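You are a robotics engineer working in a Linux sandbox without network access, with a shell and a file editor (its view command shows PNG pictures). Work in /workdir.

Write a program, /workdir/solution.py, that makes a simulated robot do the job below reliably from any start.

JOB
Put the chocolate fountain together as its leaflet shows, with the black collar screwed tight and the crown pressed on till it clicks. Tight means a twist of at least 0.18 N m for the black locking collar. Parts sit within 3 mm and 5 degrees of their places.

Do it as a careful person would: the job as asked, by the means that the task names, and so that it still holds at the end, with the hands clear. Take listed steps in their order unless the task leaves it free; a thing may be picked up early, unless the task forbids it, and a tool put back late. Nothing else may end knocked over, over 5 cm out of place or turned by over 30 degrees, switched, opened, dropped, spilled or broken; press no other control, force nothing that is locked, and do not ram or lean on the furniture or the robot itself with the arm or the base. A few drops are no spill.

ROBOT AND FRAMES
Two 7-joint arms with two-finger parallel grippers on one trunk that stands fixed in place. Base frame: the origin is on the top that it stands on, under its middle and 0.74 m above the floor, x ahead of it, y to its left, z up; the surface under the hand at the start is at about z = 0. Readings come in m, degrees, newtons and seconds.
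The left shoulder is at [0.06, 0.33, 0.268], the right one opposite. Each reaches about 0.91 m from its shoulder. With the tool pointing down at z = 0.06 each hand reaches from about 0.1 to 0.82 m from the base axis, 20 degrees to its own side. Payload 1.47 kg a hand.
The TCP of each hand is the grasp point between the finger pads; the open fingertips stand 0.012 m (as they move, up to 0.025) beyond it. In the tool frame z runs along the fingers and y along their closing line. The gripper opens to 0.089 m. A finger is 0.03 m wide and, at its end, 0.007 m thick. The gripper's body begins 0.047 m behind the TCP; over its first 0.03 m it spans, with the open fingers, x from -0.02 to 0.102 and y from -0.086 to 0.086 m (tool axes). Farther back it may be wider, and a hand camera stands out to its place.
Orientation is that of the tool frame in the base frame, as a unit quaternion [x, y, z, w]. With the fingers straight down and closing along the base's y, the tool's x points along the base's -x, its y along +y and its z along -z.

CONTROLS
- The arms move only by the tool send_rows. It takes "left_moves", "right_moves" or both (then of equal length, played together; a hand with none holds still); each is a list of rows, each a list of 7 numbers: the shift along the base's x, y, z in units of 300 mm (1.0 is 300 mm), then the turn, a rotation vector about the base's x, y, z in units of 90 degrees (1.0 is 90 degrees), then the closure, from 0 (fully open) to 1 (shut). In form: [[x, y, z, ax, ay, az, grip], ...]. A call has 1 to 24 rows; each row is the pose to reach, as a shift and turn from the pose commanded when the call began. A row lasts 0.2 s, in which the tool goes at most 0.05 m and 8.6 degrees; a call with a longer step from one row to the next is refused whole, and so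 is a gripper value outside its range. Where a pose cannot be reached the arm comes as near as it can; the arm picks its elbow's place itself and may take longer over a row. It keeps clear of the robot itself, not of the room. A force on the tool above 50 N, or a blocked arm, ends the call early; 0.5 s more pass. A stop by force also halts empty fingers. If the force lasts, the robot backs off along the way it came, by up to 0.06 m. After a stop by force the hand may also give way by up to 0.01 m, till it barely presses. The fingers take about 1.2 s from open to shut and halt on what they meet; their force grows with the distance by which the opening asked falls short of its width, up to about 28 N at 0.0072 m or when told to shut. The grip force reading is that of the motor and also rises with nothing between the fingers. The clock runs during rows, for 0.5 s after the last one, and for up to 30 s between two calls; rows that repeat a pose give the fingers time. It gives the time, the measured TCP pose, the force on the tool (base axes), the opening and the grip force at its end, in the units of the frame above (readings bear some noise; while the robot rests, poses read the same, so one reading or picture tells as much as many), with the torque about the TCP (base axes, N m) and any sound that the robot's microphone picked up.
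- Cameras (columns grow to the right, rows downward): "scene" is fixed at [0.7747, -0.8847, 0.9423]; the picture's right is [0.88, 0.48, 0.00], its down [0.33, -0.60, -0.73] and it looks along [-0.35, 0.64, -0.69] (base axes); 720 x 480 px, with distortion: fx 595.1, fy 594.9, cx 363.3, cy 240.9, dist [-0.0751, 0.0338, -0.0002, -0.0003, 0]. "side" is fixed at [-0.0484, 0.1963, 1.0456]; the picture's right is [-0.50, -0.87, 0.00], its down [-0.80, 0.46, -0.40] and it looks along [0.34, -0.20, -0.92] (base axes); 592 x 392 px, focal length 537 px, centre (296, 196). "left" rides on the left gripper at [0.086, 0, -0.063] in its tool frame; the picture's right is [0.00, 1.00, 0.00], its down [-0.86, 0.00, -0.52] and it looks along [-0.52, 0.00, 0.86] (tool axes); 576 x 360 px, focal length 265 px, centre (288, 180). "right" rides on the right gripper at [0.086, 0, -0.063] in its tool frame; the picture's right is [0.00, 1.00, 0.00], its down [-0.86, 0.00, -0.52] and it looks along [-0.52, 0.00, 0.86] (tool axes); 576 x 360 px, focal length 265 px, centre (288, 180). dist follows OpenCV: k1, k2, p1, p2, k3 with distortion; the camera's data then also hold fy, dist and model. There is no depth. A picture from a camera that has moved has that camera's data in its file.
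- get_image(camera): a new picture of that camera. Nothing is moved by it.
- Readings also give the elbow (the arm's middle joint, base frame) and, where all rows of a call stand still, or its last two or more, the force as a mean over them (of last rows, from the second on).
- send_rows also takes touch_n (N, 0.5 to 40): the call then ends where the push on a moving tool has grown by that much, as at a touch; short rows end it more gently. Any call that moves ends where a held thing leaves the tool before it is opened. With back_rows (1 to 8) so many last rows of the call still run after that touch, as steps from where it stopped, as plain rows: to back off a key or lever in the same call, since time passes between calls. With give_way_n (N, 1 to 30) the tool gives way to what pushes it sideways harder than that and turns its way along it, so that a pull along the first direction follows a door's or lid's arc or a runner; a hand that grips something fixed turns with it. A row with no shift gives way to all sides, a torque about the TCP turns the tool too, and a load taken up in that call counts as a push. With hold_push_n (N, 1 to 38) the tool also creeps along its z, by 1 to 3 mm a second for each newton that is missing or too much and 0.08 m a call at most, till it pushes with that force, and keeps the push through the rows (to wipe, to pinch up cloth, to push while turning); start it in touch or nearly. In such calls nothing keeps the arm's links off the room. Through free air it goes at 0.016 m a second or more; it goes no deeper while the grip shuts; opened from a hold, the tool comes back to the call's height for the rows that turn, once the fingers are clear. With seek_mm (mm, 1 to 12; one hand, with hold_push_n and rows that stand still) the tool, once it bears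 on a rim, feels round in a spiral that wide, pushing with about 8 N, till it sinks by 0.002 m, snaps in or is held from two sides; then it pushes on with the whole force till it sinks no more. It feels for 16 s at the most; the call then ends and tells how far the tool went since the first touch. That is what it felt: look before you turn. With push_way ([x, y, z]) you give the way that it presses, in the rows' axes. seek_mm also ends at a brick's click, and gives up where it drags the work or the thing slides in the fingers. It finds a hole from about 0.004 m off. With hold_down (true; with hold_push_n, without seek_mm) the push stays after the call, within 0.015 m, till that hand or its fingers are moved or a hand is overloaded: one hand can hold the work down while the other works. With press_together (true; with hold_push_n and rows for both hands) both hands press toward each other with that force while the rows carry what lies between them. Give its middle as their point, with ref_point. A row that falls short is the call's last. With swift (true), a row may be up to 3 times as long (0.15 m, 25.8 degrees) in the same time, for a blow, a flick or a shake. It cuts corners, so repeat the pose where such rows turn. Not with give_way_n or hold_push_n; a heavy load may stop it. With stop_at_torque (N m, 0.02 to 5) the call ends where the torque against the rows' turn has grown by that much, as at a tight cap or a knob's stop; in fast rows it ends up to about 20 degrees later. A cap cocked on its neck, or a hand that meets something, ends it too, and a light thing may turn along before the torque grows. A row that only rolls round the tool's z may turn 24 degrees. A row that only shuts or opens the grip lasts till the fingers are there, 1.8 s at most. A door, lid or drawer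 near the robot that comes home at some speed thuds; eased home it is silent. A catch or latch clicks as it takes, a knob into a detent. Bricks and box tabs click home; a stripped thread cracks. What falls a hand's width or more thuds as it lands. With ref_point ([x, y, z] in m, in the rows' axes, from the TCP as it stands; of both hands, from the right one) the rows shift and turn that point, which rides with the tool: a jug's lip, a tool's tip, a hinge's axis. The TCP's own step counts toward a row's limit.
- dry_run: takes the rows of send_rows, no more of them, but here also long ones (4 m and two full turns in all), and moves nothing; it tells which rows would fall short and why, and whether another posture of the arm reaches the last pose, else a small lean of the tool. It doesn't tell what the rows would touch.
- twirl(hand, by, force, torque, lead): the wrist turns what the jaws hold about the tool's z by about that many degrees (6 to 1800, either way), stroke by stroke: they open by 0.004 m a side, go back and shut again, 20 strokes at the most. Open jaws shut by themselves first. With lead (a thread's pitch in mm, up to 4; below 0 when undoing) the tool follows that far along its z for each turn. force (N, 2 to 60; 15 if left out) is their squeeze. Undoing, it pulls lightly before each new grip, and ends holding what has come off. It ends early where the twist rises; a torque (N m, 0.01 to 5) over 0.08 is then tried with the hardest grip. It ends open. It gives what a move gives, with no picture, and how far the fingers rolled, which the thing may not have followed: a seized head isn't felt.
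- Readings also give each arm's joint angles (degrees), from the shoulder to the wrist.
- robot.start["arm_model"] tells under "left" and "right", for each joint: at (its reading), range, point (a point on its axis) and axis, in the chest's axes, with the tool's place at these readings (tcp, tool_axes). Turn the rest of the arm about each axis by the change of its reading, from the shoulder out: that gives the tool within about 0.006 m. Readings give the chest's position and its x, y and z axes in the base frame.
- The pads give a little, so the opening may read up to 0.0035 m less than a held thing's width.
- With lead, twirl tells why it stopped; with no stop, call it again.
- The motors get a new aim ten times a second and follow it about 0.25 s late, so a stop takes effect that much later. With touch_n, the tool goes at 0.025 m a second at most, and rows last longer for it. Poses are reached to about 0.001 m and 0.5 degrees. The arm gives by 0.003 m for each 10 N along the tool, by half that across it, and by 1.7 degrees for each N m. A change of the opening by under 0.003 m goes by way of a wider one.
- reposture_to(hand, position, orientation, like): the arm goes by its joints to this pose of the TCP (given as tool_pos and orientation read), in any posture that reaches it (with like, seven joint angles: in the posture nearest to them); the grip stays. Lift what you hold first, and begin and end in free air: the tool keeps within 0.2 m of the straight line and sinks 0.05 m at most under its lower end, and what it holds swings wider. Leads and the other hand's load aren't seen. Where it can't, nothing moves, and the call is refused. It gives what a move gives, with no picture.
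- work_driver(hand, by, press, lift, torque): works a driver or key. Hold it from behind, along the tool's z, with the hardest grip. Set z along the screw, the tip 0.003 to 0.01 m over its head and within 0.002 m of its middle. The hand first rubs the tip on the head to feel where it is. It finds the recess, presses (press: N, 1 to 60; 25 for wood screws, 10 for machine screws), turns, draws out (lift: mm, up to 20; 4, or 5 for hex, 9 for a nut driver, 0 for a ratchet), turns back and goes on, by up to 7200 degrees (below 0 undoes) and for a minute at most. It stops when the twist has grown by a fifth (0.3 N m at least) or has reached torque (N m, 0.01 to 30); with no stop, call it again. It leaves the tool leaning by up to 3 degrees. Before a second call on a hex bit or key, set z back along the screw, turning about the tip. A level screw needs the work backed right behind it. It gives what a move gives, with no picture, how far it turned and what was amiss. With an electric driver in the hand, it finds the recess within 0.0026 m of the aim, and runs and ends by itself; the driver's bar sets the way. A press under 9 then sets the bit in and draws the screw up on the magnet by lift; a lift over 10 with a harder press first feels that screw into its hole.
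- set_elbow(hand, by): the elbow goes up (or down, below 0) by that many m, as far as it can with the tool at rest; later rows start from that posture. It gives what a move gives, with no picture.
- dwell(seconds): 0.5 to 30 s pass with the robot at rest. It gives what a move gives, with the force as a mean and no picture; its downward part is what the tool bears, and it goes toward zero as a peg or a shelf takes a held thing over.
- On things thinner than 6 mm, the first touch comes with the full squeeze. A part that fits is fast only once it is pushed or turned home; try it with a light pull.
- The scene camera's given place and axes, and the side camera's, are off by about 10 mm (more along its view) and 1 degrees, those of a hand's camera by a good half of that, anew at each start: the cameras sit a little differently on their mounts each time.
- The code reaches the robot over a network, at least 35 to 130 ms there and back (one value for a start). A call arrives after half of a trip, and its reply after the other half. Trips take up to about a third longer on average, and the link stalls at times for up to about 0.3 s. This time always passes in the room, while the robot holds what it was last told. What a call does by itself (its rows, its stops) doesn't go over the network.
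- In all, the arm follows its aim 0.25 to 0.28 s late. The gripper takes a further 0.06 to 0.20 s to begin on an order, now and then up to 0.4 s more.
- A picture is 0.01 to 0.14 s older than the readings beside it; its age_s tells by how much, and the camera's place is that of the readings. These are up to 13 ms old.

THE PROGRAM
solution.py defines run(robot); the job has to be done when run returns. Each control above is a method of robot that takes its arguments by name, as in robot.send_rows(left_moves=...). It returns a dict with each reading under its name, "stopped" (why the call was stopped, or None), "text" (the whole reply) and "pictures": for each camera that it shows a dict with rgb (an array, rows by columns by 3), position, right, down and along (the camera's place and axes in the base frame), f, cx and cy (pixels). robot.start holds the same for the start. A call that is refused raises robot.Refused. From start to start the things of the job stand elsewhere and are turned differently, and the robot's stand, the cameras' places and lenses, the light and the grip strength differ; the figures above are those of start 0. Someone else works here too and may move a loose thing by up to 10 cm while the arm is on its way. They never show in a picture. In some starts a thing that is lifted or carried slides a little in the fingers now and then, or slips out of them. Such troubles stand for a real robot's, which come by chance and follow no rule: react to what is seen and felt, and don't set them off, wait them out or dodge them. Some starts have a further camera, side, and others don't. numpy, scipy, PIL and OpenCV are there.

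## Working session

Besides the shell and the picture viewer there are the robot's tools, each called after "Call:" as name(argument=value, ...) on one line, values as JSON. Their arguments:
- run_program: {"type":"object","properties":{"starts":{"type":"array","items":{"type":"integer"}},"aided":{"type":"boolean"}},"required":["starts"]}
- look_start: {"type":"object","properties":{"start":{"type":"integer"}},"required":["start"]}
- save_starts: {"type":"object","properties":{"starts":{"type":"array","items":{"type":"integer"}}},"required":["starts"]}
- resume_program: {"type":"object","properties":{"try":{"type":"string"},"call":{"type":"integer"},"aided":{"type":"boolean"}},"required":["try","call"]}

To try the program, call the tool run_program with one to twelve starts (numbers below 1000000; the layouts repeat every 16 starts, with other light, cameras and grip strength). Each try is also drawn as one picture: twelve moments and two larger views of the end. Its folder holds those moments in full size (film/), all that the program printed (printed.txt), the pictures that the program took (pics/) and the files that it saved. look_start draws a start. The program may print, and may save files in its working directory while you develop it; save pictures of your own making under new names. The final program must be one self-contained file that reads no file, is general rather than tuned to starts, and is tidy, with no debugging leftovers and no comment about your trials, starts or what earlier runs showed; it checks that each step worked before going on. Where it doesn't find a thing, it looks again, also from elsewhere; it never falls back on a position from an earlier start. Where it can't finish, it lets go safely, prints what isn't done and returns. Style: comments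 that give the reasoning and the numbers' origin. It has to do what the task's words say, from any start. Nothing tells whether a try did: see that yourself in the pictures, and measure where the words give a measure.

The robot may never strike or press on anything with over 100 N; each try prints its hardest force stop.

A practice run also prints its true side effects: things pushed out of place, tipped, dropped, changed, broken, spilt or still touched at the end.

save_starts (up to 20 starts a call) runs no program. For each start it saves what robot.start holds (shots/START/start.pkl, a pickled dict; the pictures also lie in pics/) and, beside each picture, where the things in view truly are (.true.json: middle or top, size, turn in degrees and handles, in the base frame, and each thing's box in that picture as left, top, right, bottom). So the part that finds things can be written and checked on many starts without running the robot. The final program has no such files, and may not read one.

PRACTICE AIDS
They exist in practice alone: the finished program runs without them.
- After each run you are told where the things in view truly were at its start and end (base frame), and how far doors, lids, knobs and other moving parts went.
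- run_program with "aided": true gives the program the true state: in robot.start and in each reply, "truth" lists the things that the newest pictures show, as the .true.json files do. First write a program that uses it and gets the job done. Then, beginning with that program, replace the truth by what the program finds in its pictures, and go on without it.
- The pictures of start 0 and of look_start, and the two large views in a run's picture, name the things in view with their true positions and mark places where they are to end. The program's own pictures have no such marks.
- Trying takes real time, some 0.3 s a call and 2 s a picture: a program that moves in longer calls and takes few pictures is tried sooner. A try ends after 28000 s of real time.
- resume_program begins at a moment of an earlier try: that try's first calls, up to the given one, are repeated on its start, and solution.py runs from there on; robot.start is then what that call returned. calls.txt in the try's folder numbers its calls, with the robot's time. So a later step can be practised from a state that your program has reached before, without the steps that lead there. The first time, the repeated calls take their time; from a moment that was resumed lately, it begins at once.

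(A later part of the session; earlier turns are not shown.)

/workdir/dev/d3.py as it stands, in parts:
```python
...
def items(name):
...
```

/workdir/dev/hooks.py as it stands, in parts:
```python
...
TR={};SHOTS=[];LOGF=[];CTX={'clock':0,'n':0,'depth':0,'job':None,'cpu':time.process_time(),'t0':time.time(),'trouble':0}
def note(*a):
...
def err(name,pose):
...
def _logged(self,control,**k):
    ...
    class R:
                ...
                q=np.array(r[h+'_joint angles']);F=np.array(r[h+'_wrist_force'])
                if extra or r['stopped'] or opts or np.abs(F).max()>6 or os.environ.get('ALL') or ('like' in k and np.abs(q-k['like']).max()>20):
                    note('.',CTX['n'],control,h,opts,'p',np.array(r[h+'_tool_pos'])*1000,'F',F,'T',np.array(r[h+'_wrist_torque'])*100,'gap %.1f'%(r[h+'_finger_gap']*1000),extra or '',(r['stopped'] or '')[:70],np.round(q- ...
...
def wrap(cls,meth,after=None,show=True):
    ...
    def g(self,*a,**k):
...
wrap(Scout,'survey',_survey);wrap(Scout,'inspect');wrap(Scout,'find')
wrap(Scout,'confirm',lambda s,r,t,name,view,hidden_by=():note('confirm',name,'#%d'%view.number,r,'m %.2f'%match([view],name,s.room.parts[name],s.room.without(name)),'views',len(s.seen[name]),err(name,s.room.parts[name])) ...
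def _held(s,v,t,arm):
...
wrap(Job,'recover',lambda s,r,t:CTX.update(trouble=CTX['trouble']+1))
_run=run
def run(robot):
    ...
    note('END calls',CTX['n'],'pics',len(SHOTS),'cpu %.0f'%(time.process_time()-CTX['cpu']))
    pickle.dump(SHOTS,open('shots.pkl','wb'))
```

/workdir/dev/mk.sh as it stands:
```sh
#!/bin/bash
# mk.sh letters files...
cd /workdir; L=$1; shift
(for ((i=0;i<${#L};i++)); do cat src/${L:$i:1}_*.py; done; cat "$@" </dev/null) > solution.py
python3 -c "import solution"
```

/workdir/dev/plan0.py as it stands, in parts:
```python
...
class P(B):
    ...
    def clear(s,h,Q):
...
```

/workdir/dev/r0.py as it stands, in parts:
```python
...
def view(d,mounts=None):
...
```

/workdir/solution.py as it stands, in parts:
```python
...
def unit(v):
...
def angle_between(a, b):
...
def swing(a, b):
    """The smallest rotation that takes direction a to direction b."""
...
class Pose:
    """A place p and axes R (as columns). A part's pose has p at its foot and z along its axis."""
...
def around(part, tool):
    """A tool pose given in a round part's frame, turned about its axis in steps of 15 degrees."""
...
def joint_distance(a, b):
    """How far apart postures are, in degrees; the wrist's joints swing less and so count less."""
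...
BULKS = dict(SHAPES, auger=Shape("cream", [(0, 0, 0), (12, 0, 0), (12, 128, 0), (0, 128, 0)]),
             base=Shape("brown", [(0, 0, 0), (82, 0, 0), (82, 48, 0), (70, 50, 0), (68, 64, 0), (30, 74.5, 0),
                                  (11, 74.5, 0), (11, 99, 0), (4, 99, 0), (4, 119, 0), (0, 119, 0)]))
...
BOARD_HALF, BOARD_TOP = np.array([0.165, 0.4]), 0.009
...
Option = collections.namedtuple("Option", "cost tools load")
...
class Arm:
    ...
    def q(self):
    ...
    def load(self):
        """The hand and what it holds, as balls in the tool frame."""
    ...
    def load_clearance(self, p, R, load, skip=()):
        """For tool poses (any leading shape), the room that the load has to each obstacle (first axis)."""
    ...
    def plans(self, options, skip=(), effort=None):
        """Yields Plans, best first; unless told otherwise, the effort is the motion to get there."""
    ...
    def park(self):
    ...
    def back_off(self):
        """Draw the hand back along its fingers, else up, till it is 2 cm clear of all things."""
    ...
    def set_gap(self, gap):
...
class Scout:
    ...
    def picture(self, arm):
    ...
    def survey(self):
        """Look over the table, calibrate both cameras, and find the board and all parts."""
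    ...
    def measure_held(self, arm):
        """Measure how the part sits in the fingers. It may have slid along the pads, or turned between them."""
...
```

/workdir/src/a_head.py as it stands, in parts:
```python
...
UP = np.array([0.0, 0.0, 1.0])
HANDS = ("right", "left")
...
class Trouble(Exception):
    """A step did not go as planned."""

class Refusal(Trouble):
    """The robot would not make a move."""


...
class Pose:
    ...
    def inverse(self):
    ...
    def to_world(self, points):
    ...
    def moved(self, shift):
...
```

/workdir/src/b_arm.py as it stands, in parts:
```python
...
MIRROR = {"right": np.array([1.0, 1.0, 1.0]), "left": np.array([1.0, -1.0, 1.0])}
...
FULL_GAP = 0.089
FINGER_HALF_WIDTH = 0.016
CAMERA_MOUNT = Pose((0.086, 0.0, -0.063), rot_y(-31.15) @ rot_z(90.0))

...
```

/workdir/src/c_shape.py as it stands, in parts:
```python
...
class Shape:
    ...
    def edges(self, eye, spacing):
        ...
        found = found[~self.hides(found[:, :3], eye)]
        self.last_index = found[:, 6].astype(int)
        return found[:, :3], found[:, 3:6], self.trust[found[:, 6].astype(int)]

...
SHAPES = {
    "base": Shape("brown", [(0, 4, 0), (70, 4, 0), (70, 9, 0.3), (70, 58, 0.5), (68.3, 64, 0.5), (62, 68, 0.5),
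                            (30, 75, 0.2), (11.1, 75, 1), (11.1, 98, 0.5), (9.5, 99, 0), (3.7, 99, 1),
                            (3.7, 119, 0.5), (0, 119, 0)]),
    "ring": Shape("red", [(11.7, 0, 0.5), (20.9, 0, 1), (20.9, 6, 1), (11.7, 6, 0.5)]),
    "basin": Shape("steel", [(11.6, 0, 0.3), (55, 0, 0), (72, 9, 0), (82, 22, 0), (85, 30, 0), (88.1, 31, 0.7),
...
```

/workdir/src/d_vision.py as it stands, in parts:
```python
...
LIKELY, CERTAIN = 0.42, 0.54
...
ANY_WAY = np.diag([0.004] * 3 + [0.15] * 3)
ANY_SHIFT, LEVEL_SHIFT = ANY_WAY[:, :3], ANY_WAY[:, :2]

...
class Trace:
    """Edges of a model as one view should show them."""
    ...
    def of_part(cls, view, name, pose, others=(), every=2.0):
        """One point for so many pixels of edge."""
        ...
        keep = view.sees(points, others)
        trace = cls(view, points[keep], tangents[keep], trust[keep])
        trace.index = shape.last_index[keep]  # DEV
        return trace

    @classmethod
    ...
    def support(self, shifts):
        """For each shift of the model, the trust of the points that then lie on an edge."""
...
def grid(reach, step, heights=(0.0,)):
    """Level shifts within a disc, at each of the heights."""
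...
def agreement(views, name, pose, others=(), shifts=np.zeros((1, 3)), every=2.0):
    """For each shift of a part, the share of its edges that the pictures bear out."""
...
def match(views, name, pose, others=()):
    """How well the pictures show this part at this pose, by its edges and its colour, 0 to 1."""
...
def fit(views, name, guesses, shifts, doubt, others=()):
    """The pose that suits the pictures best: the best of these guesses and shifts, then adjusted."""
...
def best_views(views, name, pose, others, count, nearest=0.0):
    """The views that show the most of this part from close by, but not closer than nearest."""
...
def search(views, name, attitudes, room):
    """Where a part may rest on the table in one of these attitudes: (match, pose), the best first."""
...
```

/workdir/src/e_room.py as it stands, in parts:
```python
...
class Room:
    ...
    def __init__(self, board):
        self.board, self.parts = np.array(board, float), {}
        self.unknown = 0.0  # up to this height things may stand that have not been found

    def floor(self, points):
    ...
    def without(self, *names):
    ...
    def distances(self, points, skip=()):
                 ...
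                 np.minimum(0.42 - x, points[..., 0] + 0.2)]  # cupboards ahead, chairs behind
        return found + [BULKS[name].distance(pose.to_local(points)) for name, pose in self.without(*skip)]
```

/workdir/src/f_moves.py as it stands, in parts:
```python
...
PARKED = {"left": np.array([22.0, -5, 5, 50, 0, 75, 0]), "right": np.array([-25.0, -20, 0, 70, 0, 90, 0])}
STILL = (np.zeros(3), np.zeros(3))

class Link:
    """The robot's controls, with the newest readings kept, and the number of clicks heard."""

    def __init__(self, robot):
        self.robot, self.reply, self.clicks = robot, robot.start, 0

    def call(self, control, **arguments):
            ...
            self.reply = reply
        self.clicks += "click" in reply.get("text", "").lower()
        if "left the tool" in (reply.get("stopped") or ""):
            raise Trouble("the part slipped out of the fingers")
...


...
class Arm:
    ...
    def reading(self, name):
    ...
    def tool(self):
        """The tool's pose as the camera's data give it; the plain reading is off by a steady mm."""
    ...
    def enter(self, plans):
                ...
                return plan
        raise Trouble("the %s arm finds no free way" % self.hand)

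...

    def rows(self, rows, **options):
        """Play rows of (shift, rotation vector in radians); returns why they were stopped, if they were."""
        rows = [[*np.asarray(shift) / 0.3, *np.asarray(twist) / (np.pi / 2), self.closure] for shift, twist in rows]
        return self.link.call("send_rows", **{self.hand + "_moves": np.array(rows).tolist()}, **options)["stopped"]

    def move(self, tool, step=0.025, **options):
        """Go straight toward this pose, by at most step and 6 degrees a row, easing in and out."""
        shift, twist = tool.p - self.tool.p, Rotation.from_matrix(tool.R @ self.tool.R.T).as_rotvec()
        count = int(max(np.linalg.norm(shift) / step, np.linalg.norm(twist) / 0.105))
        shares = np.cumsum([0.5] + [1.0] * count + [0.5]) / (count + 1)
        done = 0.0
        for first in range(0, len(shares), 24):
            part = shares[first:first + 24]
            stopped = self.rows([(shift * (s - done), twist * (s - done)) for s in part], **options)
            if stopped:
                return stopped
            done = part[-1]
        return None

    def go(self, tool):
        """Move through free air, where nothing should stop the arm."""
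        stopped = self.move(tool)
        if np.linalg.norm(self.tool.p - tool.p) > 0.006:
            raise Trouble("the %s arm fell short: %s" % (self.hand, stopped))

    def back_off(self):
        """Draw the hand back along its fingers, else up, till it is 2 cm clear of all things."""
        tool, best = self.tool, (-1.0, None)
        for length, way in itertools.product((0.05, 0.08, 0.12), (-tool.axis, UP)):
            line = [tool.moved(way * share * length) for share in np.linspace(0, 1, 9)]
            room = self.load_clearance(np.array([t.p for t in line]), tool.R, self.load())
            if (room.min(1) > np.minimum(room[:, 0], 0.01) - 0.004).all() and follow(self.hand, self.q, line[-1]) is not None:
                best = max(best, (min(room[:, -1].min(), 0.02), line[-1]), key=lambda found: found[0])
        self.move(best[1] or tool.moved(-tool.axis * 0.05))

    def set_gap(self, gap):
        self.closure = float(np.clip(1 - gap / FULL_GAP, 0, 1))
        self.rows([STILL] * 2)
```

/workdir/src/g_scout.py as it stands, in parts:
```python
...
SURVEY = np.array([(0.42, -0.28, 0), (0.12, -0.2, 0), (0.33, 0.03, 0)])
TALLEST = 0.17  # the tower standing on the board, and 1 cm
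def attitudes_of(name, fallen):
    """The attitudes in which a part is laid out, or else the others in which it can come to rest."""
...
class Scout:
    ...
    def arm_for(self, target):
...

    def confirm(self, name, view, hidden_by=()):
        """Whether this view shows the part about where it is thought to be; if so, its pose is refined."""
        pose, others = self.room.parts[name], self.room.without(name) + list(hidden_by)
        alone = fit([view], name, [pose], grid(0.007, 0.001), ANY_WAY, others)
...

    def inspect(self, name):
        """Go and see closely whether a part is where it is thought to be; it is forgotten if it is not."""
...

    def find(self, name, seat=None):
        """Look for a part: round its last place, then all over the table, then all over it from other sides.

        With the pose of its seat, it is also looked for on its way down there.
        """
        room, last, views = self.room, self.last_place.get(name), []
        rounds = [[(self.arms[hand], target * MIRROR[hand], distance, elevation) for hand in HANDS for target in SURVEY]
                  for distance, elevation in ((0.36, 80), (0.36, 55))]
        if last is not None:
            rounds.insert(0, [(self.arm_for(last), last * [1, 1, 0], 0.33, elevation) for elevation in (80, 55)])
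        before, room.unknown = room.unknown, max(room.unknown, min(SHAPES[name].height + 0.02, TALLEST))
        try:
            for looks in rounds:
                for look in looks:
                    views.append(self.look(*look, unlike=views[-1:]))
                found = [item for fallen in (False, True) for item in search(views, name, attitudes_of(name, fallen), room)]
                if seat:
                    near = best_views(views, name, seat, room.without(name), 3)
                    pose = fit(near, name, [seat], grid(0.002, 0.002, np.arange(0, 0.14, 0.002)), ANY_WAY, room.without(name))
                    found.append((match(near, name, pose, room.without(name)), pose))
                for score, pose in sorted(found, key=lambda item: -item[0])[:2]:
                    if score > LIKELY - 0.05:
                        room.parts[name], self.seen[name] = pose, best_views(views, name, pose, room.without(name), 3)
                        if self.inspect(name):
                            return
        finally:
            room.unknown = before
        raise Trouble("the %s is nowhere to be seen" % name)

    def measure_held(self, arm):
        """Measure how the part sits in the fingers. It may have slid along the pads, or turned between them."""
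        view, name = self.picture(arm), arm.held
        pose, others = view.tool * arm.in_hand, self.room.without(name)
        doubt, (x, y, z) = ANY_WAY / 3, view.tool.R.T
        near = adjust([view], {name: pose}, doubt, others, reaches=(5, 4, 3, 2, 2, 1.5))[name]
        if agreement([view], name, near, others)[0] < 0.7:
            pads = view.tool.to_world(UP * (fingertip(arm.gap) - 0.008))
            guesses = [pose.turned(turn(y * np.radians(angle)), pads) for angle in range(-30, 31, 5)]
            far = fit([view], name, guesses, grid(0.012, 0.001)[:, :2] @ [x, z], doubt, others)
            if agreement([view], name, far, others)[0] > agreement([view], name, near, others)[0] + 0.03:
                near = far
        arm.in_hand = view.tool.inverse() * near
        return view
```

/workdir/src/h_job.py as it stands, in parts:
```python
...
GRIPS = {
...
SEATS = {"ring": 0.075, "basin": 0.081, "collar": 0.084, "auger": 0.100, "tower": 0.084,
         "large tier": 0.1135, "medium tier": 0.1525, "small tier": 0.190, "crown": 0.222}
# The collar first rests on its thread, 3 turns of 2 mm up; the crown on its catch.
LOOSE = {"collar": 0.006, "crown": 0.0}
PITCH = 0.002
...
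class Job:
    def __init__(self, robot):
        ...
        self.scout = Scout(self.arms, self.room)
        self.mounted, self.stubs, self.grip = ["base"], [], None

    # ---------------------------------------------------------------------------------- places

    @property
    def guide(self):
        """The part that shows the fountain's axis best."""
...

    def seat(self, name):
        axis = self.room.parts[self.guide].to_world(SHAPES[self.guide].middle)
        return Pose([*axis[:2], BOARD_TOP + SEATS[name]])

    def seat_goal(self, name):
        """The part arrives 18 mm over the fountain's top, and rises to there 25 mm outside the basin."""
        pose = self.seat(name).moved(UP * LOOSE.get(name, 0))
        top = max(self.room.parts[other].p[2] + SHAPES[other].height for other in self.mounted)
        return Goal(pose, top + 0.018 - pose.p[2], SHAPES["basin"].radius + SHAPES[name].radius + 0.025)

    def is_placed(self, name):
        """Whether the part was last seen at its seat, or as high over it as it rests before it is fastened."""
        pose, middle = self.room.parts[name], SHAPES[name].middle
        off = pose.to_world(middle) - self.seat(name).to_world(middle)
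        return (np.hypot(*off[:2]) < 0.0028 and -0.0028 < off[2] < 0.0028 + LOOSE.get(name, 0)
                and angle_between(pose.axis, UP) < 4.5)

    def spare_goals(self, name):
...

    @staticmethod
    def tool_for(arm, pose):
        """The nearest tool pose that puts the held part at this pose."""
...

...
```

```bash
cd /workdir; python3 - <<'E'
import re
def sub(f,a,b,n=1):
    s=open(f).read();assert s.count(a)>=1,(f,a);open(f,'w').write(s.replace(a,b) if n==0 else s.replace(a,b,n))
# leftovers
sub('src/c_shape.py',"        self.last_index = found[:, 6].astype(int)\n","")
sub('src/d_vision.py',"""        trace = cls(view, points[keep], tangents[keep], trust[keep])
        trace.index = shape.last_index[keep]  # DEV
        return trace
""","        return cls(view, points[keep], tangents[keep], trust[keep])\n")
sub('src/d_vision.py',"ANY_SHIFT, LEVEL_SHIFT = ANY_WAY[:, :3], ANY_WAY[:, :2]","LEVEL_SHIFT = ANY_WAY[:, :2]")
sub('src/b_arm.py',"FINGER_HALF_WIDTH = 0.016\n","")
# room
sub('src/e_room.py',"""        self.unknown = 0.0  # up to this height things may stand that have not been found
""","""        self.mounted = ["base"]  # the parts that make up the fountain so far, all on one axis
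        self.unknown = 0.0  # up to this height things may stand that have not been found
        self.suspects = []  # (name, pose) of where a part that is being looked for might be
""")
sub('src/e_room.py',"for name, pose in self.without(*skip)]","for name, pose in self.without(*skip) + self.suspects]")
# link
sub('src/f_moves.py','''with the newest readings kept, and the number of clicks heard."""''','''with the newest readings kept, and the sounds that were heard."""''')
sub('src/f_moves.py',"self.robot, self.reply, self.clicks = robot, robot.start, 0","self.robot, self.reply, self.sounds = robot, robot.start, \"\"")
sub('src/f_moves.py','''        self.clicks += "click" in reply.get("text", "").lower()\n''','''        self.sounds += str(reply.get("heard", ""))\n''')
s=open('src/f_moves.py').read()
a=s.index("    def rows(self, rows");b=s.index("    def go(self, tool)")
s=s[:a]+'''    def rows(self, rows, **options):
        """Play rows of (shift, rotation vector in radians), 24 a call; returns why they were stopped, if so."""
        rows, done = np.array([[*np.divide(shift, 0.3), *np.divide(twist, np.pi / 2), 0] for shift, twist in rows]), 0
        for part in np.split(rows, range(24, len(rows), 24)):
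            moves = {self.hand + "_moves": (part - done + np.eye(7)[6] * self.closure).tolist()}
            stopped, done = self.link.call("send_rows", **moves, **options)["stopped"], part[-1]
            if stopped:
                return stopped
        return None

    def move(self, tool, step=0.025, **options):
        """Go straight toward this pose, by at most step and 6 degrees a row, easing in and out."""
        shift, twist = tool.p - self.tool.p, Rotation.from_matrix(tool.R @ self.tool.R.T).as_rotvec()
        count = int(max(np.linalg.norm(shift) / step, np.linalg.norm(twist) / 0.105))
        shares = np.cumsum([0.5] + [1.0] * count + [0.5]) / (count + 1)
        return self.rows([(shift * share, twist * share) for share in shares], **options)

    def sink(self, depth, touches):
        """Go down till the load touches; returns whether it did.

        A stop takes effect 0.25 s late and each mm more presses with 3 N, so the tool creeps
        at 1 mm a row near the depths at which touches are to be expected.
        """
        depths = [0.0]
        while depths[-1] < depth:
            depths.append(depths[-1] + (0.001 if np.abs(np.subtract(touches, depths[-1] + 0.001)).min() < 0.004 else 0.004))
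        return bool(self.shift([-UP * down for down in depths[1:]], touch_n=3))

    def shift(self, shifts, **options):
        return self.rows([(shift, np.zeros(3)) for shift in shifts], **options)

    def wrench(self, about):
        """After rows that ended at rest: the force on the tool, and the torque about a point."""
        force = self.reading("mean force")
        return np.array([force, self.reading("wrist_torque") + np.cross(self.tool.p - about, force)])

'''+s[b:]
s=s.replace("        self.rows([STILL] * 2)\n","        self.shift([STILL] * 2)\n").replace("STILL = (np.zeros(3), np.zeros(3))","STILL = np.zeros(3)")
open('src/f_moves.py','w').write(s)

s=open('src/g_scout.py').read()
a=s.index("    def find(self, name");b=s.index("    def measure_held")
s=s[:a]+'''    def find(self, name, seat=None):
        """Look for a part: round its last place, then all over the table, then all over it from other sides.

        With the pose of its seat, it is also looked for on its way down there.
        """
        room, last, views = self.room, self.last_place.get(name), []
        rounds = [[(self.arms[hand], target * MIRROR[hand], distance, elevation) for hand in HANDS for target in SURVEY]
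                  for distance, elevation in ((0.36, 80), (0.36, 55))]
        if last is not None:
            rounds.insert(0, [(self.arm_for(last), last * [1, 1, 0], 0.33, elevation) for elevation in (80, 55)])
        before, room.unknown = room.unknown, max(room.unknown, min(SHAPES[name].height + 0.02, TALLEST))
        room.suspects = [(name, seat.moved(UP * rise)) for rise in (0, 0.04)] if seat else []
        try:
            for looks in rounds:
                for look in looks:
                    with contextlib.suppress(Blocked):
                        views.append(self.look(*look, unlike=views[-1:]))
                found = [item for fallen in (False, True) for item in search(views, name, attitudes_of(name, fallen), room)]
                if seat:
                    near = best_views(views, name, seat, room.without(name), 3)
                    pose = fit(near, name, [seat], grid(0.002, 0.002, np.arange(0, 0.14, 0.002)), ANY_WAY, room.without(name))
                    found.append((match(near, name, pose, room.without(name)), pose))
                for score, pose in sorted(found, key=lambda item: -item[0])[:2]:
                    if score > LIKELY - 0.05:
                        room.parts[name], self.seen[name] = pose, best_views(views, name, pose, room.without(name), 3)
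                        if self.inspect(name):
                            return
        finally:
            room.unknown, room.suspects = before, []
        raise Trouble("the %s is nowhere to be seen" % name)

    def track(self, view, held=()):
        """Follow the fountain's axis in this view; returns whether the fountain showed.

        A part in the fingers is measured in the same picture, so the camera's own error drops out.
        """
        room = self.room
        for reach, step in ((0.004, 0.0004), (0.11, 0.002), (0.006, 0.0005)):
            traces = [Trace.of_part(view, name, room.parts[name], room.without(name) + list(held), 3.0)
                      for name in room.mounted]
            shifts = grid(reach, step)
            scores = sum(trace.support(shifts) for trace in traces) / (sum(trace.trust.sum() for trace in traces) + 15)
            # It scores 0.5 to 0.8 where it stands, and up to 0.45 elsewhere.
            if scores.max() > 0.48:
                room.parts.update({name: room.parts[name].moved(shifts[scores.argmax()]) for name in room.mounted})
                if reach < 0.01:
                    return True
        return False

    def shows(self, name, view):
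        """Whether the view shows a part within 2 mm of where it was put."""
        pose, others, shifts = self.room.parts[name], self.room.without(name), grid(0.0015, 0.0005, (-0.001, 0, 0.001))
        pose = pose.moved(shifts[agreement([view], name, pose, others, shifts).argmax()])
        return match([view], name, pose, others) > LIKELY - 0.04

    def views_of(self, name, first=None):
        """Yields the first view, if one is given, then two new close views of a part from other sides."""
        middle, views = self.room.parts[name].to_world(SHAPES[name].middle), [first] * bool(first)
        yield from views
        for elevation in (65, 50):
            views.append(self.look(self.arm_for(middle), middle, max(0.2, self.room.unknown + 0.1), elevation, views))
            yield views[-1]

'''+s[b:]
a=s.index("    def inspect(self");b=s.index("    def find(self, name")
s=s[:a]+'''    def inspect(self, name, first=None):
        """See closely whether a part is about where it is thought to be; it is forgotten if it is not."""
        if any(self.confirm(name, view) for view in self.views_of(name, first)):
            return True
        self.forget(name)
        return False

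'''+s[b:]
s=s.replace('''    def confirm(self, name, view, hidden_by=()):''','''    def confirm(self, name, view):''').replace("self.room.without(name) + list(hidden_by)","self.room.without(name)")
s=s.replace('''        arm.in_hand = view.tool.inverse() * near
        return view''','''        arm.in_hand = view.tool.inverse() * near
        self.track(view, [(name, near)])
        return view''')
open('src/g_scout.py','w').write(s)
sub('src/a_head.py','''class Refusal(Trouble):
    """The robot would not make a move."""''','''class Blocked(Trouble):
    """A move was not made: no free way was found, or the robot refused it."""''')
sub('src/f_moves.py','Refusal','Blocked',0)
sub('src/f_moves.py','raise Trouble("the %s arm finds no free way"','raise Blocked("the %s arm finds no free way"')

s=open('src/h_job.py').read()
s=s.replace('''"large tier": 0.1135, "medium tier": 0.1525, "small tier": 0.190, "crown": 0.222}
# The collar first rests on its thread, 3 turns of 2 mm up; the crown on its catch.
LOOSE = {"collar": 0.006, "crown": 0.0}''','''"large tier": 0.1135, "medium tier": 0.153, "small tier": 0.189, "crown": 0.222}
# The height of the rim over which each part must slide with the least play.
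RIMS = {"ring": 0.098, "basin": 0.098, "collar": 0.098, "auger": 0.119, "tower": 0.099,
        "large tier": 0.153, "medium tier": 0.189, "small tier": 0.219, "crown": 0.234}
# The collar first rests on its thread, 3 turns of 2 mm up; the crown on its catch.
LOOSE = {"collar": 0.006, "crown": 0.002}''')
open('src/h_job.py','w').write(s)
E
grep -n "tower" src/c_shape.py; grep -E "^ *[0-9]+ +[0-9]+ +\. .*touch_n': 4" runs/018_start0/log.txt | cut -c1-150
```

```text
115:    "tower": Shape("steel", [(19, 0, 0.7), (23.5, 0, 1), (23.5, 44, 0.5), (20.8, 44, 1), (20.8, 83, 0.5),
 128  197    . 58 send_rows right {'touch_n': 4} p [385.9   3.5 130. ] F [-0.6 -0.5  0. ] T [ 2. -2. -1.] gap 42.0  stopped in row 9 (right hand): the
 168  256    . 77 send_rows left {'touch_n': 4} p [427.3 -74.7 122.4] F [ 0.4 -2.4  2. ] T [1. 2. 5.] gap 5.0  stopped in row 12 (left hand): the forc
 206  312    . 98 send_rows right {'touch_n': 4} p [383.6   2.9 135.6] F [0.3 0.2 0.1] T [ 1. -2.  3.] gap 35.3  stopped in row 9 (right hand): the fo
 357  554    . 136 send_rows left {'touch_n': 4} p [384.    0.3 222.4] F [-0.3  0.   1.4] T [3. 0. 0.] gap 23.1  stopped in row 8 (left hand): the for
 393  616    . 158 send_rows left {'touch_n': 4} p [383.9   2.6 222. ] F [0.7 0.1 1. ] T [ 0.  0. -7.] gap 22.6  stopped in row 8 (left hand): the for
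 453  718    . 188 send_rows left {'touch_n': 4} p [382.  -10.1 199.7] F [ 0.5  0.3 -0.8] T [ 1. -1.  0.] gap 40.9   
 456  724    . 189 send_rows left {'touch_n': 4} p [382.   -9.9 161.9] F [-0.1  0.9  0.2] T [2. 1. 1.] gap 40.9  stopped in row 9 (left hand): the for
 498  786    . 211 send_rows right {'touch_n': 4} p [390.8  -2.2 205.4] F [ 0.3 -0.8 -1.1] T [-3. -4.  2.] gap 50.4  stopped in row 21 (right hand): t
 544  873    . 233 send_rows right {'touch_n': 4} p [387.9   1.3 210.1] F [ 0.3 -0.6  0.9] T [ 1. -2.  0.] gap 46.0  stopped in row 21 (right hand): t
 586  937    . 254 send_rows left {'touch_n': 4} p [386.4   0.5 272.8] F [-0.8  0.3  0.6] T [ 1.  1. -2.] gap 40.7  stopped in row 8 (left hand): the 
 604  996    . 256 send_rows left {'touch_n': 4} p [383.2  -4.8 272. ] F [-0.4  1.4 -0.6] T [-1.  1. -5.] gap 41.2  stopped in row 3 (left hand): the 
 610 1006    . 260 send_rows left {'touch_n': 4} p [386.3   2.2 271.4] F [-0.6  0.5  0.3] T [4. 3. 2.] gap 41.2  stopped in row 8 (left hand): the for
 651 1070    . 281 send_rows right {'touch_n': 4} p [384.4   3.8 262.7] F [-0.3  1.1  0.8] T [ 17. -12.   3.] gap 52.4 {'heard': 'snap'} stopped in ro
 696 1162    . 310 send_rows left {'touch_n': 4} p [384.4  -0.8 257.3] F [ 0.3  0.4 -2.6] T [-3.  3.  2.] gap 51.6  stopped in row 6 (left hand): the 
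```

```bash
cd /workdir; python3 - <<'E'
s=open('src/h_job.py').read()
s=s.replace("# The height of the rim over which each part must slide with the least play.","# How high its foot is when it meets the rim over which it must slide with the least play.")
s=s.replace('''        self.mounted, self.stubs, self.grip = ["base"], [], None
''','''        self.stubs, self.grip, self.clicked = [], None, False
''')
a=s.index("    @property\n    def guide");b=s.index("    def seat_goal")
s=s[:a]+'''    def seat(self, name):
        return Pose([*self.room.parts["base"].p[:2], BOARD_TOP + SEATS[name]])

'''+s[b:]
s=s.replace("for other in self.mounted)","for other in self.room.mounted)")
s=s.replace('''        """Whether the part was last seen at its seat, or as high over it as it rests before it is fastened."""
        pose, middle = self.room.parts[name], SHAPES[name].middle
        off = pose.to_world(middle) - self.seat(name).to_world(middle)
        return (np.hypot(*off[:2]) < 0.0028 and -0.0028 < off[2] < 0.0028 + LOOSE.get(name, 0)
                and angle_between(pose.axis, UP) < 4.5)
''','''        """Whether the part was last seen at its seat, or as high over it as it rests before it is fastened."""
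        pose, middle = self.room.parts[name], SHAPES[name].middle
        off = pose.to_world(middle) - self.seat(name).to_world(middle)
        return (np.hypot(*off[:2]) < 0.0028 and -0.0028 < off[2] < 0.0028 + LOOSE.get(name, 0)
                and angle_between(pose.axis, UP) < 4.5)
''')
a=s.index("    @staticmethod\n    def tool_for")
s=s[:a]+'''    def align(self, arm, goal):
        """Measure the held part over its goal and line it up there; returns its height over the goal."""
        for _ in range(3):
            self.scout.measure_held(arm)
            pose, part = goal.pose if not goal.aside else self.seat_goal(arm.held).pose, arm.tool * arm.in_hand
            if angle_between(part.axis, pose.axis) < 6 and np.linalg.norm((part.p - pose.p)[:2]) < 0.02:
                arm.go(Pose(pose.p + UP * (goal.rise - 0.008), swing(part.axis, pose.axis) @ part.R) * arm.in_hand.inverse())
                return (arm.tool * arm.in_hand).p[2] - pose.p[2]
            self.carry(arm, goal._replace(pose=pose))
        raise Trouble("the %s does not stay put in the fingers" % arm.held)

    @staticmethod
    def feel_in(arm):
        """The part is caught on a rim: press with some 5 N, and step toward the side that bears till none does."""
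        # About a point over the rim, a flat rim's push and a chamfer's both turn the tool the same way.
        pivot = (arm.tool * arm.in_hand).to_world(UP * 0.03)
        arm.shift([UP * 0.002] * 4)
        idle, step, rise = arm.wrench(pivot), STILL, 0.0
        for _ in range(5):
            arm.shift([UP * rise] + [step + UP * (rise - down) for down in (0, 0.002, 0.0035) + (0.0045,) * 4])
            force, torque = arm.wrench(pivot) - idle
            if force[2] < 1.5:
                return
            step, rise = 0.001 * unit(np.cross(UP, torque)), 0.0045

    def insert(self, arm, name):
        """Lower the held part over its rim and onto its seat, by feel."""
        goal = self.seat_goal(name)
        rim = BOARD_TOP + RIMS[name] - goal.pose.p[2]
        for _ in range(3):
            short = self.align(arm, goal)
            bottom = arm.tool.p[2] - short
            for _ in range(3):
                touched = arm.sink(short + 0.007, [short - rim, short, short + 0.004])
                short = arm.tool.p[2] - bottom
                if short < 0.003:
                    break
                self.feel_in(arm)
                short = arm.tool.p[2] - bottom
            if touched and short < 0.003:
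                return
            arm.go(arm.tool.moved(UP * (goal.rise - short)))
        raise Trouble("the %s does not go down" % name)

    def press(self, arm):
        """Press the held crown down, 3 N harder each time, till it clicks; the arm stops itself at 50 N."""
        for _ in range(14):
            self.clicked = self.clicked or any(sound in self.link.sounds for sound in ("snap", "click"))
            if self.clicked or arm.reading("wrist_force")[2] > 35:
                return
            arm.shift([-UP * 0.001] * 3)

    def let_go(self, arm):
        arm.held = None
        arm.set_gap(self.grip.opening)
        arm.back_off()

    def check_seated(self, arm, name, pose):
        """The touch has told how deep the part sits; pictures tell that it has stayed there."""
        self.room.parts[name] = pose
        for view in self.scout.views_of(name, self.scout.picture(arm)):
            self.room.parts[name] = Pose([*self.seat(name).p[:2], pose.p[2]])
            if self.scout.track(view):
                self.room.parts[name] = Pose([*self.seat(name).p[:2], pose.p[2]])
                if self.scout.shows(name, view):
                    return
        self.scout.forget(name)
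        raise Trouble("the %s is not seen in its place" % name)

    def transfer(self, name):
        goal, (arm, *pick) = self.choose(name)
        self.pick(arm, name, *pick)
        self.lift(arm)
        self.carry(arm, goal)
        if goal.aside:
            self.link.sounds = ""
            self.insert(arm, name)
            if name == "crown":
                self.press(arm)
            self.room.parts[name] = self.seat_goal(name).pose
            self.let_go(arm)
            self.check_seated(arm, name, self.room.parts[name])
        else:
            height = self.align(arm, goal)
            arm.sink(height + 0.007, [height, height + 0.004])
            self.room.parts[name] = goal.pose
            self.let_go(arm)
            self.scout.inspect(name, self.scout.picture(arm))

    def reach_seated(self, name, grip):
        """Bring the open fingers of either arm round a part on the fountain, from above; returns that arm."""
        for arm in self.arms.values():
            arm.park()
        options = [Option(0, [tool, tool.moved(UP * 0.03), tool.moved(UP * 0.06)], grip.load)
                   for tool in around(self.room.parts[name], grip.pose)]
        # The last joint does the screwing, so it should stand in the middle of its range.
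        found = [(arm, plan) for arm in self.arms.values() for plan in itertools.islice(
            arm.plans(options, [name], lambda q, _: 0.3 * joint_distance(q, arm.q) + np.abs(q[:, 6])), 1)]
        if not found:
            raise Trouble("neither arm reaches the %s" % name)
        (arm, plan), self.grip = min(found, key=lambda item: item[1].cost), grip
        self.reach_round(arm, name, plan, options[plan.option], grip)
        return arm

    def tighten(self):
        """Screw the collar down, and feel that it is tight."""
        grip = band_grips(17.6, 4, (0,))[0]
        arm, seat = self.reach_seated("collar", grip), self.seat("collar")
        lowest, middle = (seat * grip.pose).p[2], self.room.parts["collar"].to_world(SHAPES["collar"].middle)
        for _ in range(4):
            arm.go(Pose([*middle[:2], max(arm.tool.p[2], lowest + PITCH)], swing(arm.tool.axis, -UP) @ arm.tool.R))
            if self.link.call("twirl", hand=arm.hand, by=720, force=15, torque=TIGHT, lead=1000 * PITCH)["stopped"]:
                break
        arm.set_gap(0)
        for _ in range(8):
            arm.rows([(STILL, arm.tool.axis * np.radians(1.5))] * 4)
            twist = -arm.reading("wrist_torque") @ arm.tool.axis
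            if twist > TIGHT:
                break
        self.let_go(arm)
        self.check_seated(arm, "collar", seat)
        if twist < TIGHT - 0.04:
            raise Trouble("the collar is not tight (%.2f N m)" % twist)

    def press_home(self):
        """Press on a crown that rests loosely on the tower."""
        arm = self.reach_seated("crown", GRIPS["crown"][0])
        arm.set_gap(0)
        self.link.sounds = ""
        self.press(arm)
        self.let_go(arm)
        self.check_seated(arm, "crown", self.seat("crown"))
        if not self.clicked:
            raise Trouble("the crown has not clicked")

    # --------------------------------------------------------------------------------- mishaps

    def set_down(self, arm):
        """Put the held part on a free place; if it sits too askew for that, the hand takes its usual pose."""
        name, goals = arm.held, self.spare_goals(arm.held)[:12]
        for in_hand, goal in itertools.product((arm.in_hand, self.grip.pose.inverse()), goals):
            arm.in_hand = in_hand
            with contextlib.suppress(Blocked):
                self.carry(arm, goal)
                break
        self.lay_down(arm)

    def lay_down(self, arm):
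        """Lower the held part straight down till it touches, and let go."""
        name, part = arm.held, arm.tool * arm.in_hand
        height = part.to_world(BULKS[name].cover[:, :3])[:, 2].min() - BOARD_TOP
        arm.sink(height + 0.02, [height, height + 0.004, height + 0.008])
        self.room.parts[name] = arm.tool * arm.in_hand
        self.let_go(arm)
        self.scout.forget(name)

    def recover(self):
        """After a mishap: set down what is still held, and get the open hands clear."""
        for arm in self.arms.values():
            if arm.held:
                arm.shift([STILL] * 3)
                if arm.gap > self.grip.width - 0.006:
                    self.set_down(arm)
                else:
                    self.scout.forget(arm.held, (arm.tool * arm.in_hand).p)
                    arm.held = None
            if arm.closure == 1:
                arm.set_gap(self.grip.opening)
            if arm.load_clearance(arm.tool.p, arm.tool.R, arm.load()).min() < 0.015:
                arm.back_off()

    # ------------------------------------------------------------------------------ the whole

    def mount(self, name):
        """Bring one part to its seat and fasten it, starting afresh after each mishap."""
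        for attempt in range(8):
            try:
                if attempt:
                    self.recover()
                if name not in self.room.parts:
                    self.scout.find(name, self.seat(name))
                if not self.is_placed(name):
                    self.transfer(name)
                if name in self.room.parts and self.is_placed(name):
                    if name == "collar":
                        self.tighten()
                    if name == "crown" and not self.clicked:
                        self.press_home()
                    self.room.parts[name] = self.seat(name)
                    self.room.mounted.append(name)
                    return
            except Trouble as trouble:
                print("While fitting the %s: %s." % (name, trouble))
        raise Trouble("the %s could not be fitted" % name)

    def assemble(self):
        self.scout.survey()
        # The ring's pedestal and the auger's peg stay on the board.
        self.stubs = np.array([self.room.parts[name].p[:2] for name in ("base", "ring", "auger") if name in self.room.parts])
        for name in SEATS:
            self.mount(name)

    def withdraw(self):
        """Leave nothing in the hands, and take them away."""
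        with contextlib.suppress(Trouble):
            self.recover()
        for arm in self.arms.values():
            with contextlib.suppress(Trouble):
                if arm.held:
                    self.lay_down(arm)
                arm.park()


def run(robot):
    job = Job(robot)
    try:
        job.assemble()
    except Trouble as trouble:
        print("Not done, as %s: %s." % (trouble, ", ".join(name for name in SEATS if name not in job.room.mounted)))
    else:
        print("The fountain is put together: the collar is tight and the crown has clicked.")
    job.withdraw()
'''
open('src/h_job.py','w').write(s)

s=open('dev/hooks.py').read()
a=s.index("wrap(Scout,'confirm'");b=s.index("_run=run")
s=s[:a]+'''wrap(Scout,'confirm',lambda s,r,t,name,view:note('confirm',name,'#%d'%view.number,r,'m %.2f'%match([view],name,s.room.parts[name],s.room.without(name)),'views',len(s.seen[name]),err(name,s.room.parts[name])),False)
def _held(s,v,t,arm):
    p=v.tool*arm.in_hand;g=CTX['job'].grip.pose;nom=v.tool*g.inverse();m=SHAPES[arm.held].middle
    note('held',arm.held,'#%d'%v.number,'a %.2f'%agreement([v],arm.held,p,s.room.without(arm.held))[0],'slide',(p.to_world(m)-nom.to_world(m))@v.tool.R*1000,np.degrees(np.cross(nom.axis,p.axis)@v.tool.R),err(arm.held,p))
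wrap(Scout,'measure_held',_held,False)
wrap(Scout,'track',lambda s,r,t,v,held=():note('track #%d'%v.number,r,err('base',s.room.parts['base'])),False)
def _shows(s,r,t,name,v):
    pose,others,sh=s.room.parts[name],s.room.without(name),grid(0.0015,0.0005,(-0.001,0,0.001))
    note('shows',name,'#%d'%v.number,r,'m %.2f'%match([v],name,pose.moved(sh[agreement([v],name,pose,others,sh).argmax()]),others),err(name,pose))
wrap(Scout,'shows',_shows,False)
def _choose(s,r,t,name):
    goal,(arm,plan,option,grip)=r
    note('chose',arm.hand,'cost %.0f'%plan.cost,'lean %.0f'%angle_between(grip.pose.axis,-UP),'width %.1f open %.1f'%(grip.width*1000,grip.opening*1000),'q',np.round(plan.posture),'goal',goal.pose.p*1000,'cpu %.0f'%t)
wrap(Job,'choose',_choose,False)
wrap(Job,'pick',lambda s,r,t,arm,*a:note('gripped gap %.1f'%(arm.gap*1000),'F',arm.reading('wrist_force'),'grip',arm.reading('grasp_force')),False)
wrap(Job,'carry',lambda s,r,t,arm,*a:note('carried gap %.1f'%(arm.gap*1000),'q',np.round(arm.q),'F',arm.reading('wrist_force')),False)
def _sink(arm,r,t,*a):
    p=arm.tool*arm.in_hand;g=CTX['job'].seat_goal(arm.held).pose;note('sank',arm.held,r,'off',(p.p-g.p)*1000)
wrap(Arm,'sink',_sink,False)
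def _wrench(arm,r,t,about):
    p=arm.tool*arm.in_hand;g=CTX['job'].seat_goal(arm.held).pose;note('  probe off',(p.p-g.p)*1000,'F',r[0],'T',r[1]*100)
wrap(Arm,'wrench',_wrench,False)
for _m in ('mount','tighten','press','press_home','set_down','withdraw'): wrap(Job,_m)
wrap(Job,'recover',lambda s,r,t:CTX.update(trouble=CTX['trouble']+1))
_print=print
def print(*a,**k):
    if not k: note('PRINT',*a)
    _print(*a,**k)
'''+s[b:]
s=s.replace("if extra or r['stopped'] or opts or np.abs(F).max()>6","if extra or (r['stopped'] and 'changed by' not in r['stopped']) or control=='twirl' or np.abs(F).max()>9 or abs(r[h+'_wrist_torque'][2])>.12")
s=s.replace("    pickle.dump(SHOTS","    note('TRUE',{n:(np.array(t['centre'])*1000,t['tilt']) for n,t in TR.items()})\n    pickle.dump(SHOTS")
open('dev/hooks.py','w').write(s)
E
cat > dev/sum.py <<'E'
# sum.py run [-v]: one block per start
import sys,re,glob
for d in sorted(glob.glob('/workdir/runs/%s_start*'%sys.argv[1]),key=lambda d:int(d.split('start')[-1])):
    try: L=open(d+'/log.txt').read().split('\n')
    except OSError: print(d,'no log');continue
    out=[];odd=[];cur=None
    for l in L:
        w=l.split()
        if len(w)<3: continue
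        t,k=w[0],w[2]
        if k=='mount': cur=[''.join(x[:4] for x in w[3:4]),''];out.append(cur)
        elif cur and k=='chose': cur[1]+=w[3][0].upper()
        elif cur and k=='held': cur[1]+='h'
        elif cur and k=='probe': cur[1]+='.'
        elif cur and k=='sank': z=float(re.findall(r'-?[\d.]+',l.split('off')[1])[2]);cur[1]+='(%.0f)'%z
        elif cur and k=='shows': cur[1]+=' '+re.search(r'm 0(\.\d+)',l).group(1)
        if k in('PRINT','MOVED','REFUSED','TROUBLE','Traceback','find') and not(k=='MOVED' and 'collar [0.3' in l and '0.1]' in l) or ('heard' in l) or (k=='track' and 'False' in l) or 'Error' in l or (k=='.' and re.search('stopped|left the',l) and 'twirl' not in l):
            x=' '.join(w[2:]);x=re.sub(r' p \[.*gap','',x)
            if not x.startswith('PRINT The fountain is put'): odd.append(t+' '+x[:150])
        if k=='END': end=t+'s '+' '.join(w[3:])
    ok=any('The fountain is put' in l for l in L)
    print('== %s %s %s: '%(d.split('_')[-1],'OK' if ok else 'FAIL',end)+' | '.join(a+' '+b for a,b in out))
    for o in odd[:int(sys.argv[2]) if len(sys.argv)>2 else 10]: print('     ',o)
E
dev/mk.sh abcdefgh dev/hooks.py; python3 -m pyflakes solution.py 2>&1 | head; cat dev/fake.py | head -40; free -m
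```

```text
python3.13: No module named pyflakes
# kinematic stand-in for the robot, to catch plain bugs before a real try
import sys,pickle,numpy as np,time
sys.path.insert(0,'/workdir')
import solution as S
from scipy.spatial.transform import Rotation as Ro
class Fake:
    class Refused(Exception): pass
    def __init__(s,n):
        s.start=pickle.load(open('/workdir/shots/%d/start.pkl'%n,'rb'));s.r=dict(s.start);s.r['stopped']=None;s.r["text"]="";s.n=0;import json,glob;s.truth=sum([json.load(open(f))["things"] for f in glob.glob("/workdir/shots/%d/pics/*.true.json"%n)],[])
    def setq(s,h,q):
        p,R=S.forward(h,q);s.r=dict(s.r);s.r[h+'_joint angles']=list(q);s.r[h+'_tool_pos']=list(p);s.r[h+'_orientation']=list(Ro.from_matrix(R).as_quat());s.n+=1;return s.r
    def reposture_to(s,hand,position,orientation,like): return s.setq(hand,np.array(like))
    def send_rows(s,**k):
        for h in S.HANDS:
            if h+'_moves' in k:
                row=np.array(k[h+'_moves'][-1]);q=np.array(s.r[h+'_joint angles']);p,R=S.forward(h,q)
                w=S.follow(h,q,S.Pose(p+row[:3]*.3,S.turn(row[3:6]*np.pi/2)@R));assert w is not None
                s.setq(h,w[-1]);s.r[h+'_finger_gap']=max((1-row[6])*.089,0.03)
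        return s.r
    def get_image(s,camera):
        p=dict(s.start['pictures'][camera])
        if camera in S.HANDS:
            c=S.Pose(*S.forward(camera,np.array(s.r[camera+'_joint angles'])))*S.CAMERA_MOUNT
            p.update(position=c.p,right=c.R[:,0],down=c.R[:,1],along=c.R[:,2])
        return {"pictures":{camera:p},"truth":s.truth}
    def twirl(s,**k): return s.r
    def dwell(s,**k): return s.r
if __name__=='__main__':
    import os;os.makedirs('/tmp/fk',exist_ok=True);os.chdir('/tmp/fk')
    t=time.time();f=Fake(int(sys.argv[1]) if len(sys.argv)>1 else 0);S.run(f);print('calls',f.n,'time',time.time()-t)
               total        used        free      shared  buff/cache   available
Mem:            3991         390        3543          13         276        3601
Swap:              0           0           0
```

```bash
cd /workdir; python3 - <<'E'
s=open('src/f_moves.py').read()
s=s.replace('''            depths.append(depths[-1] + (0.001 if np.abs(np.subtract(touches, depths[-1] + 0.001)).min() < 0.004 else 0.004))
''','''            near = any(-0.003 < touch - depths[-1] < 0.007 for touch in touches)
            depths.append(depths[-1] + (0.001 if near else 0.004))
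''')
open('src/f_moves.py','w').write(s)
E
dev/mk.sh abcdefgh dev/hooks.py
```

```text
(no output)
```

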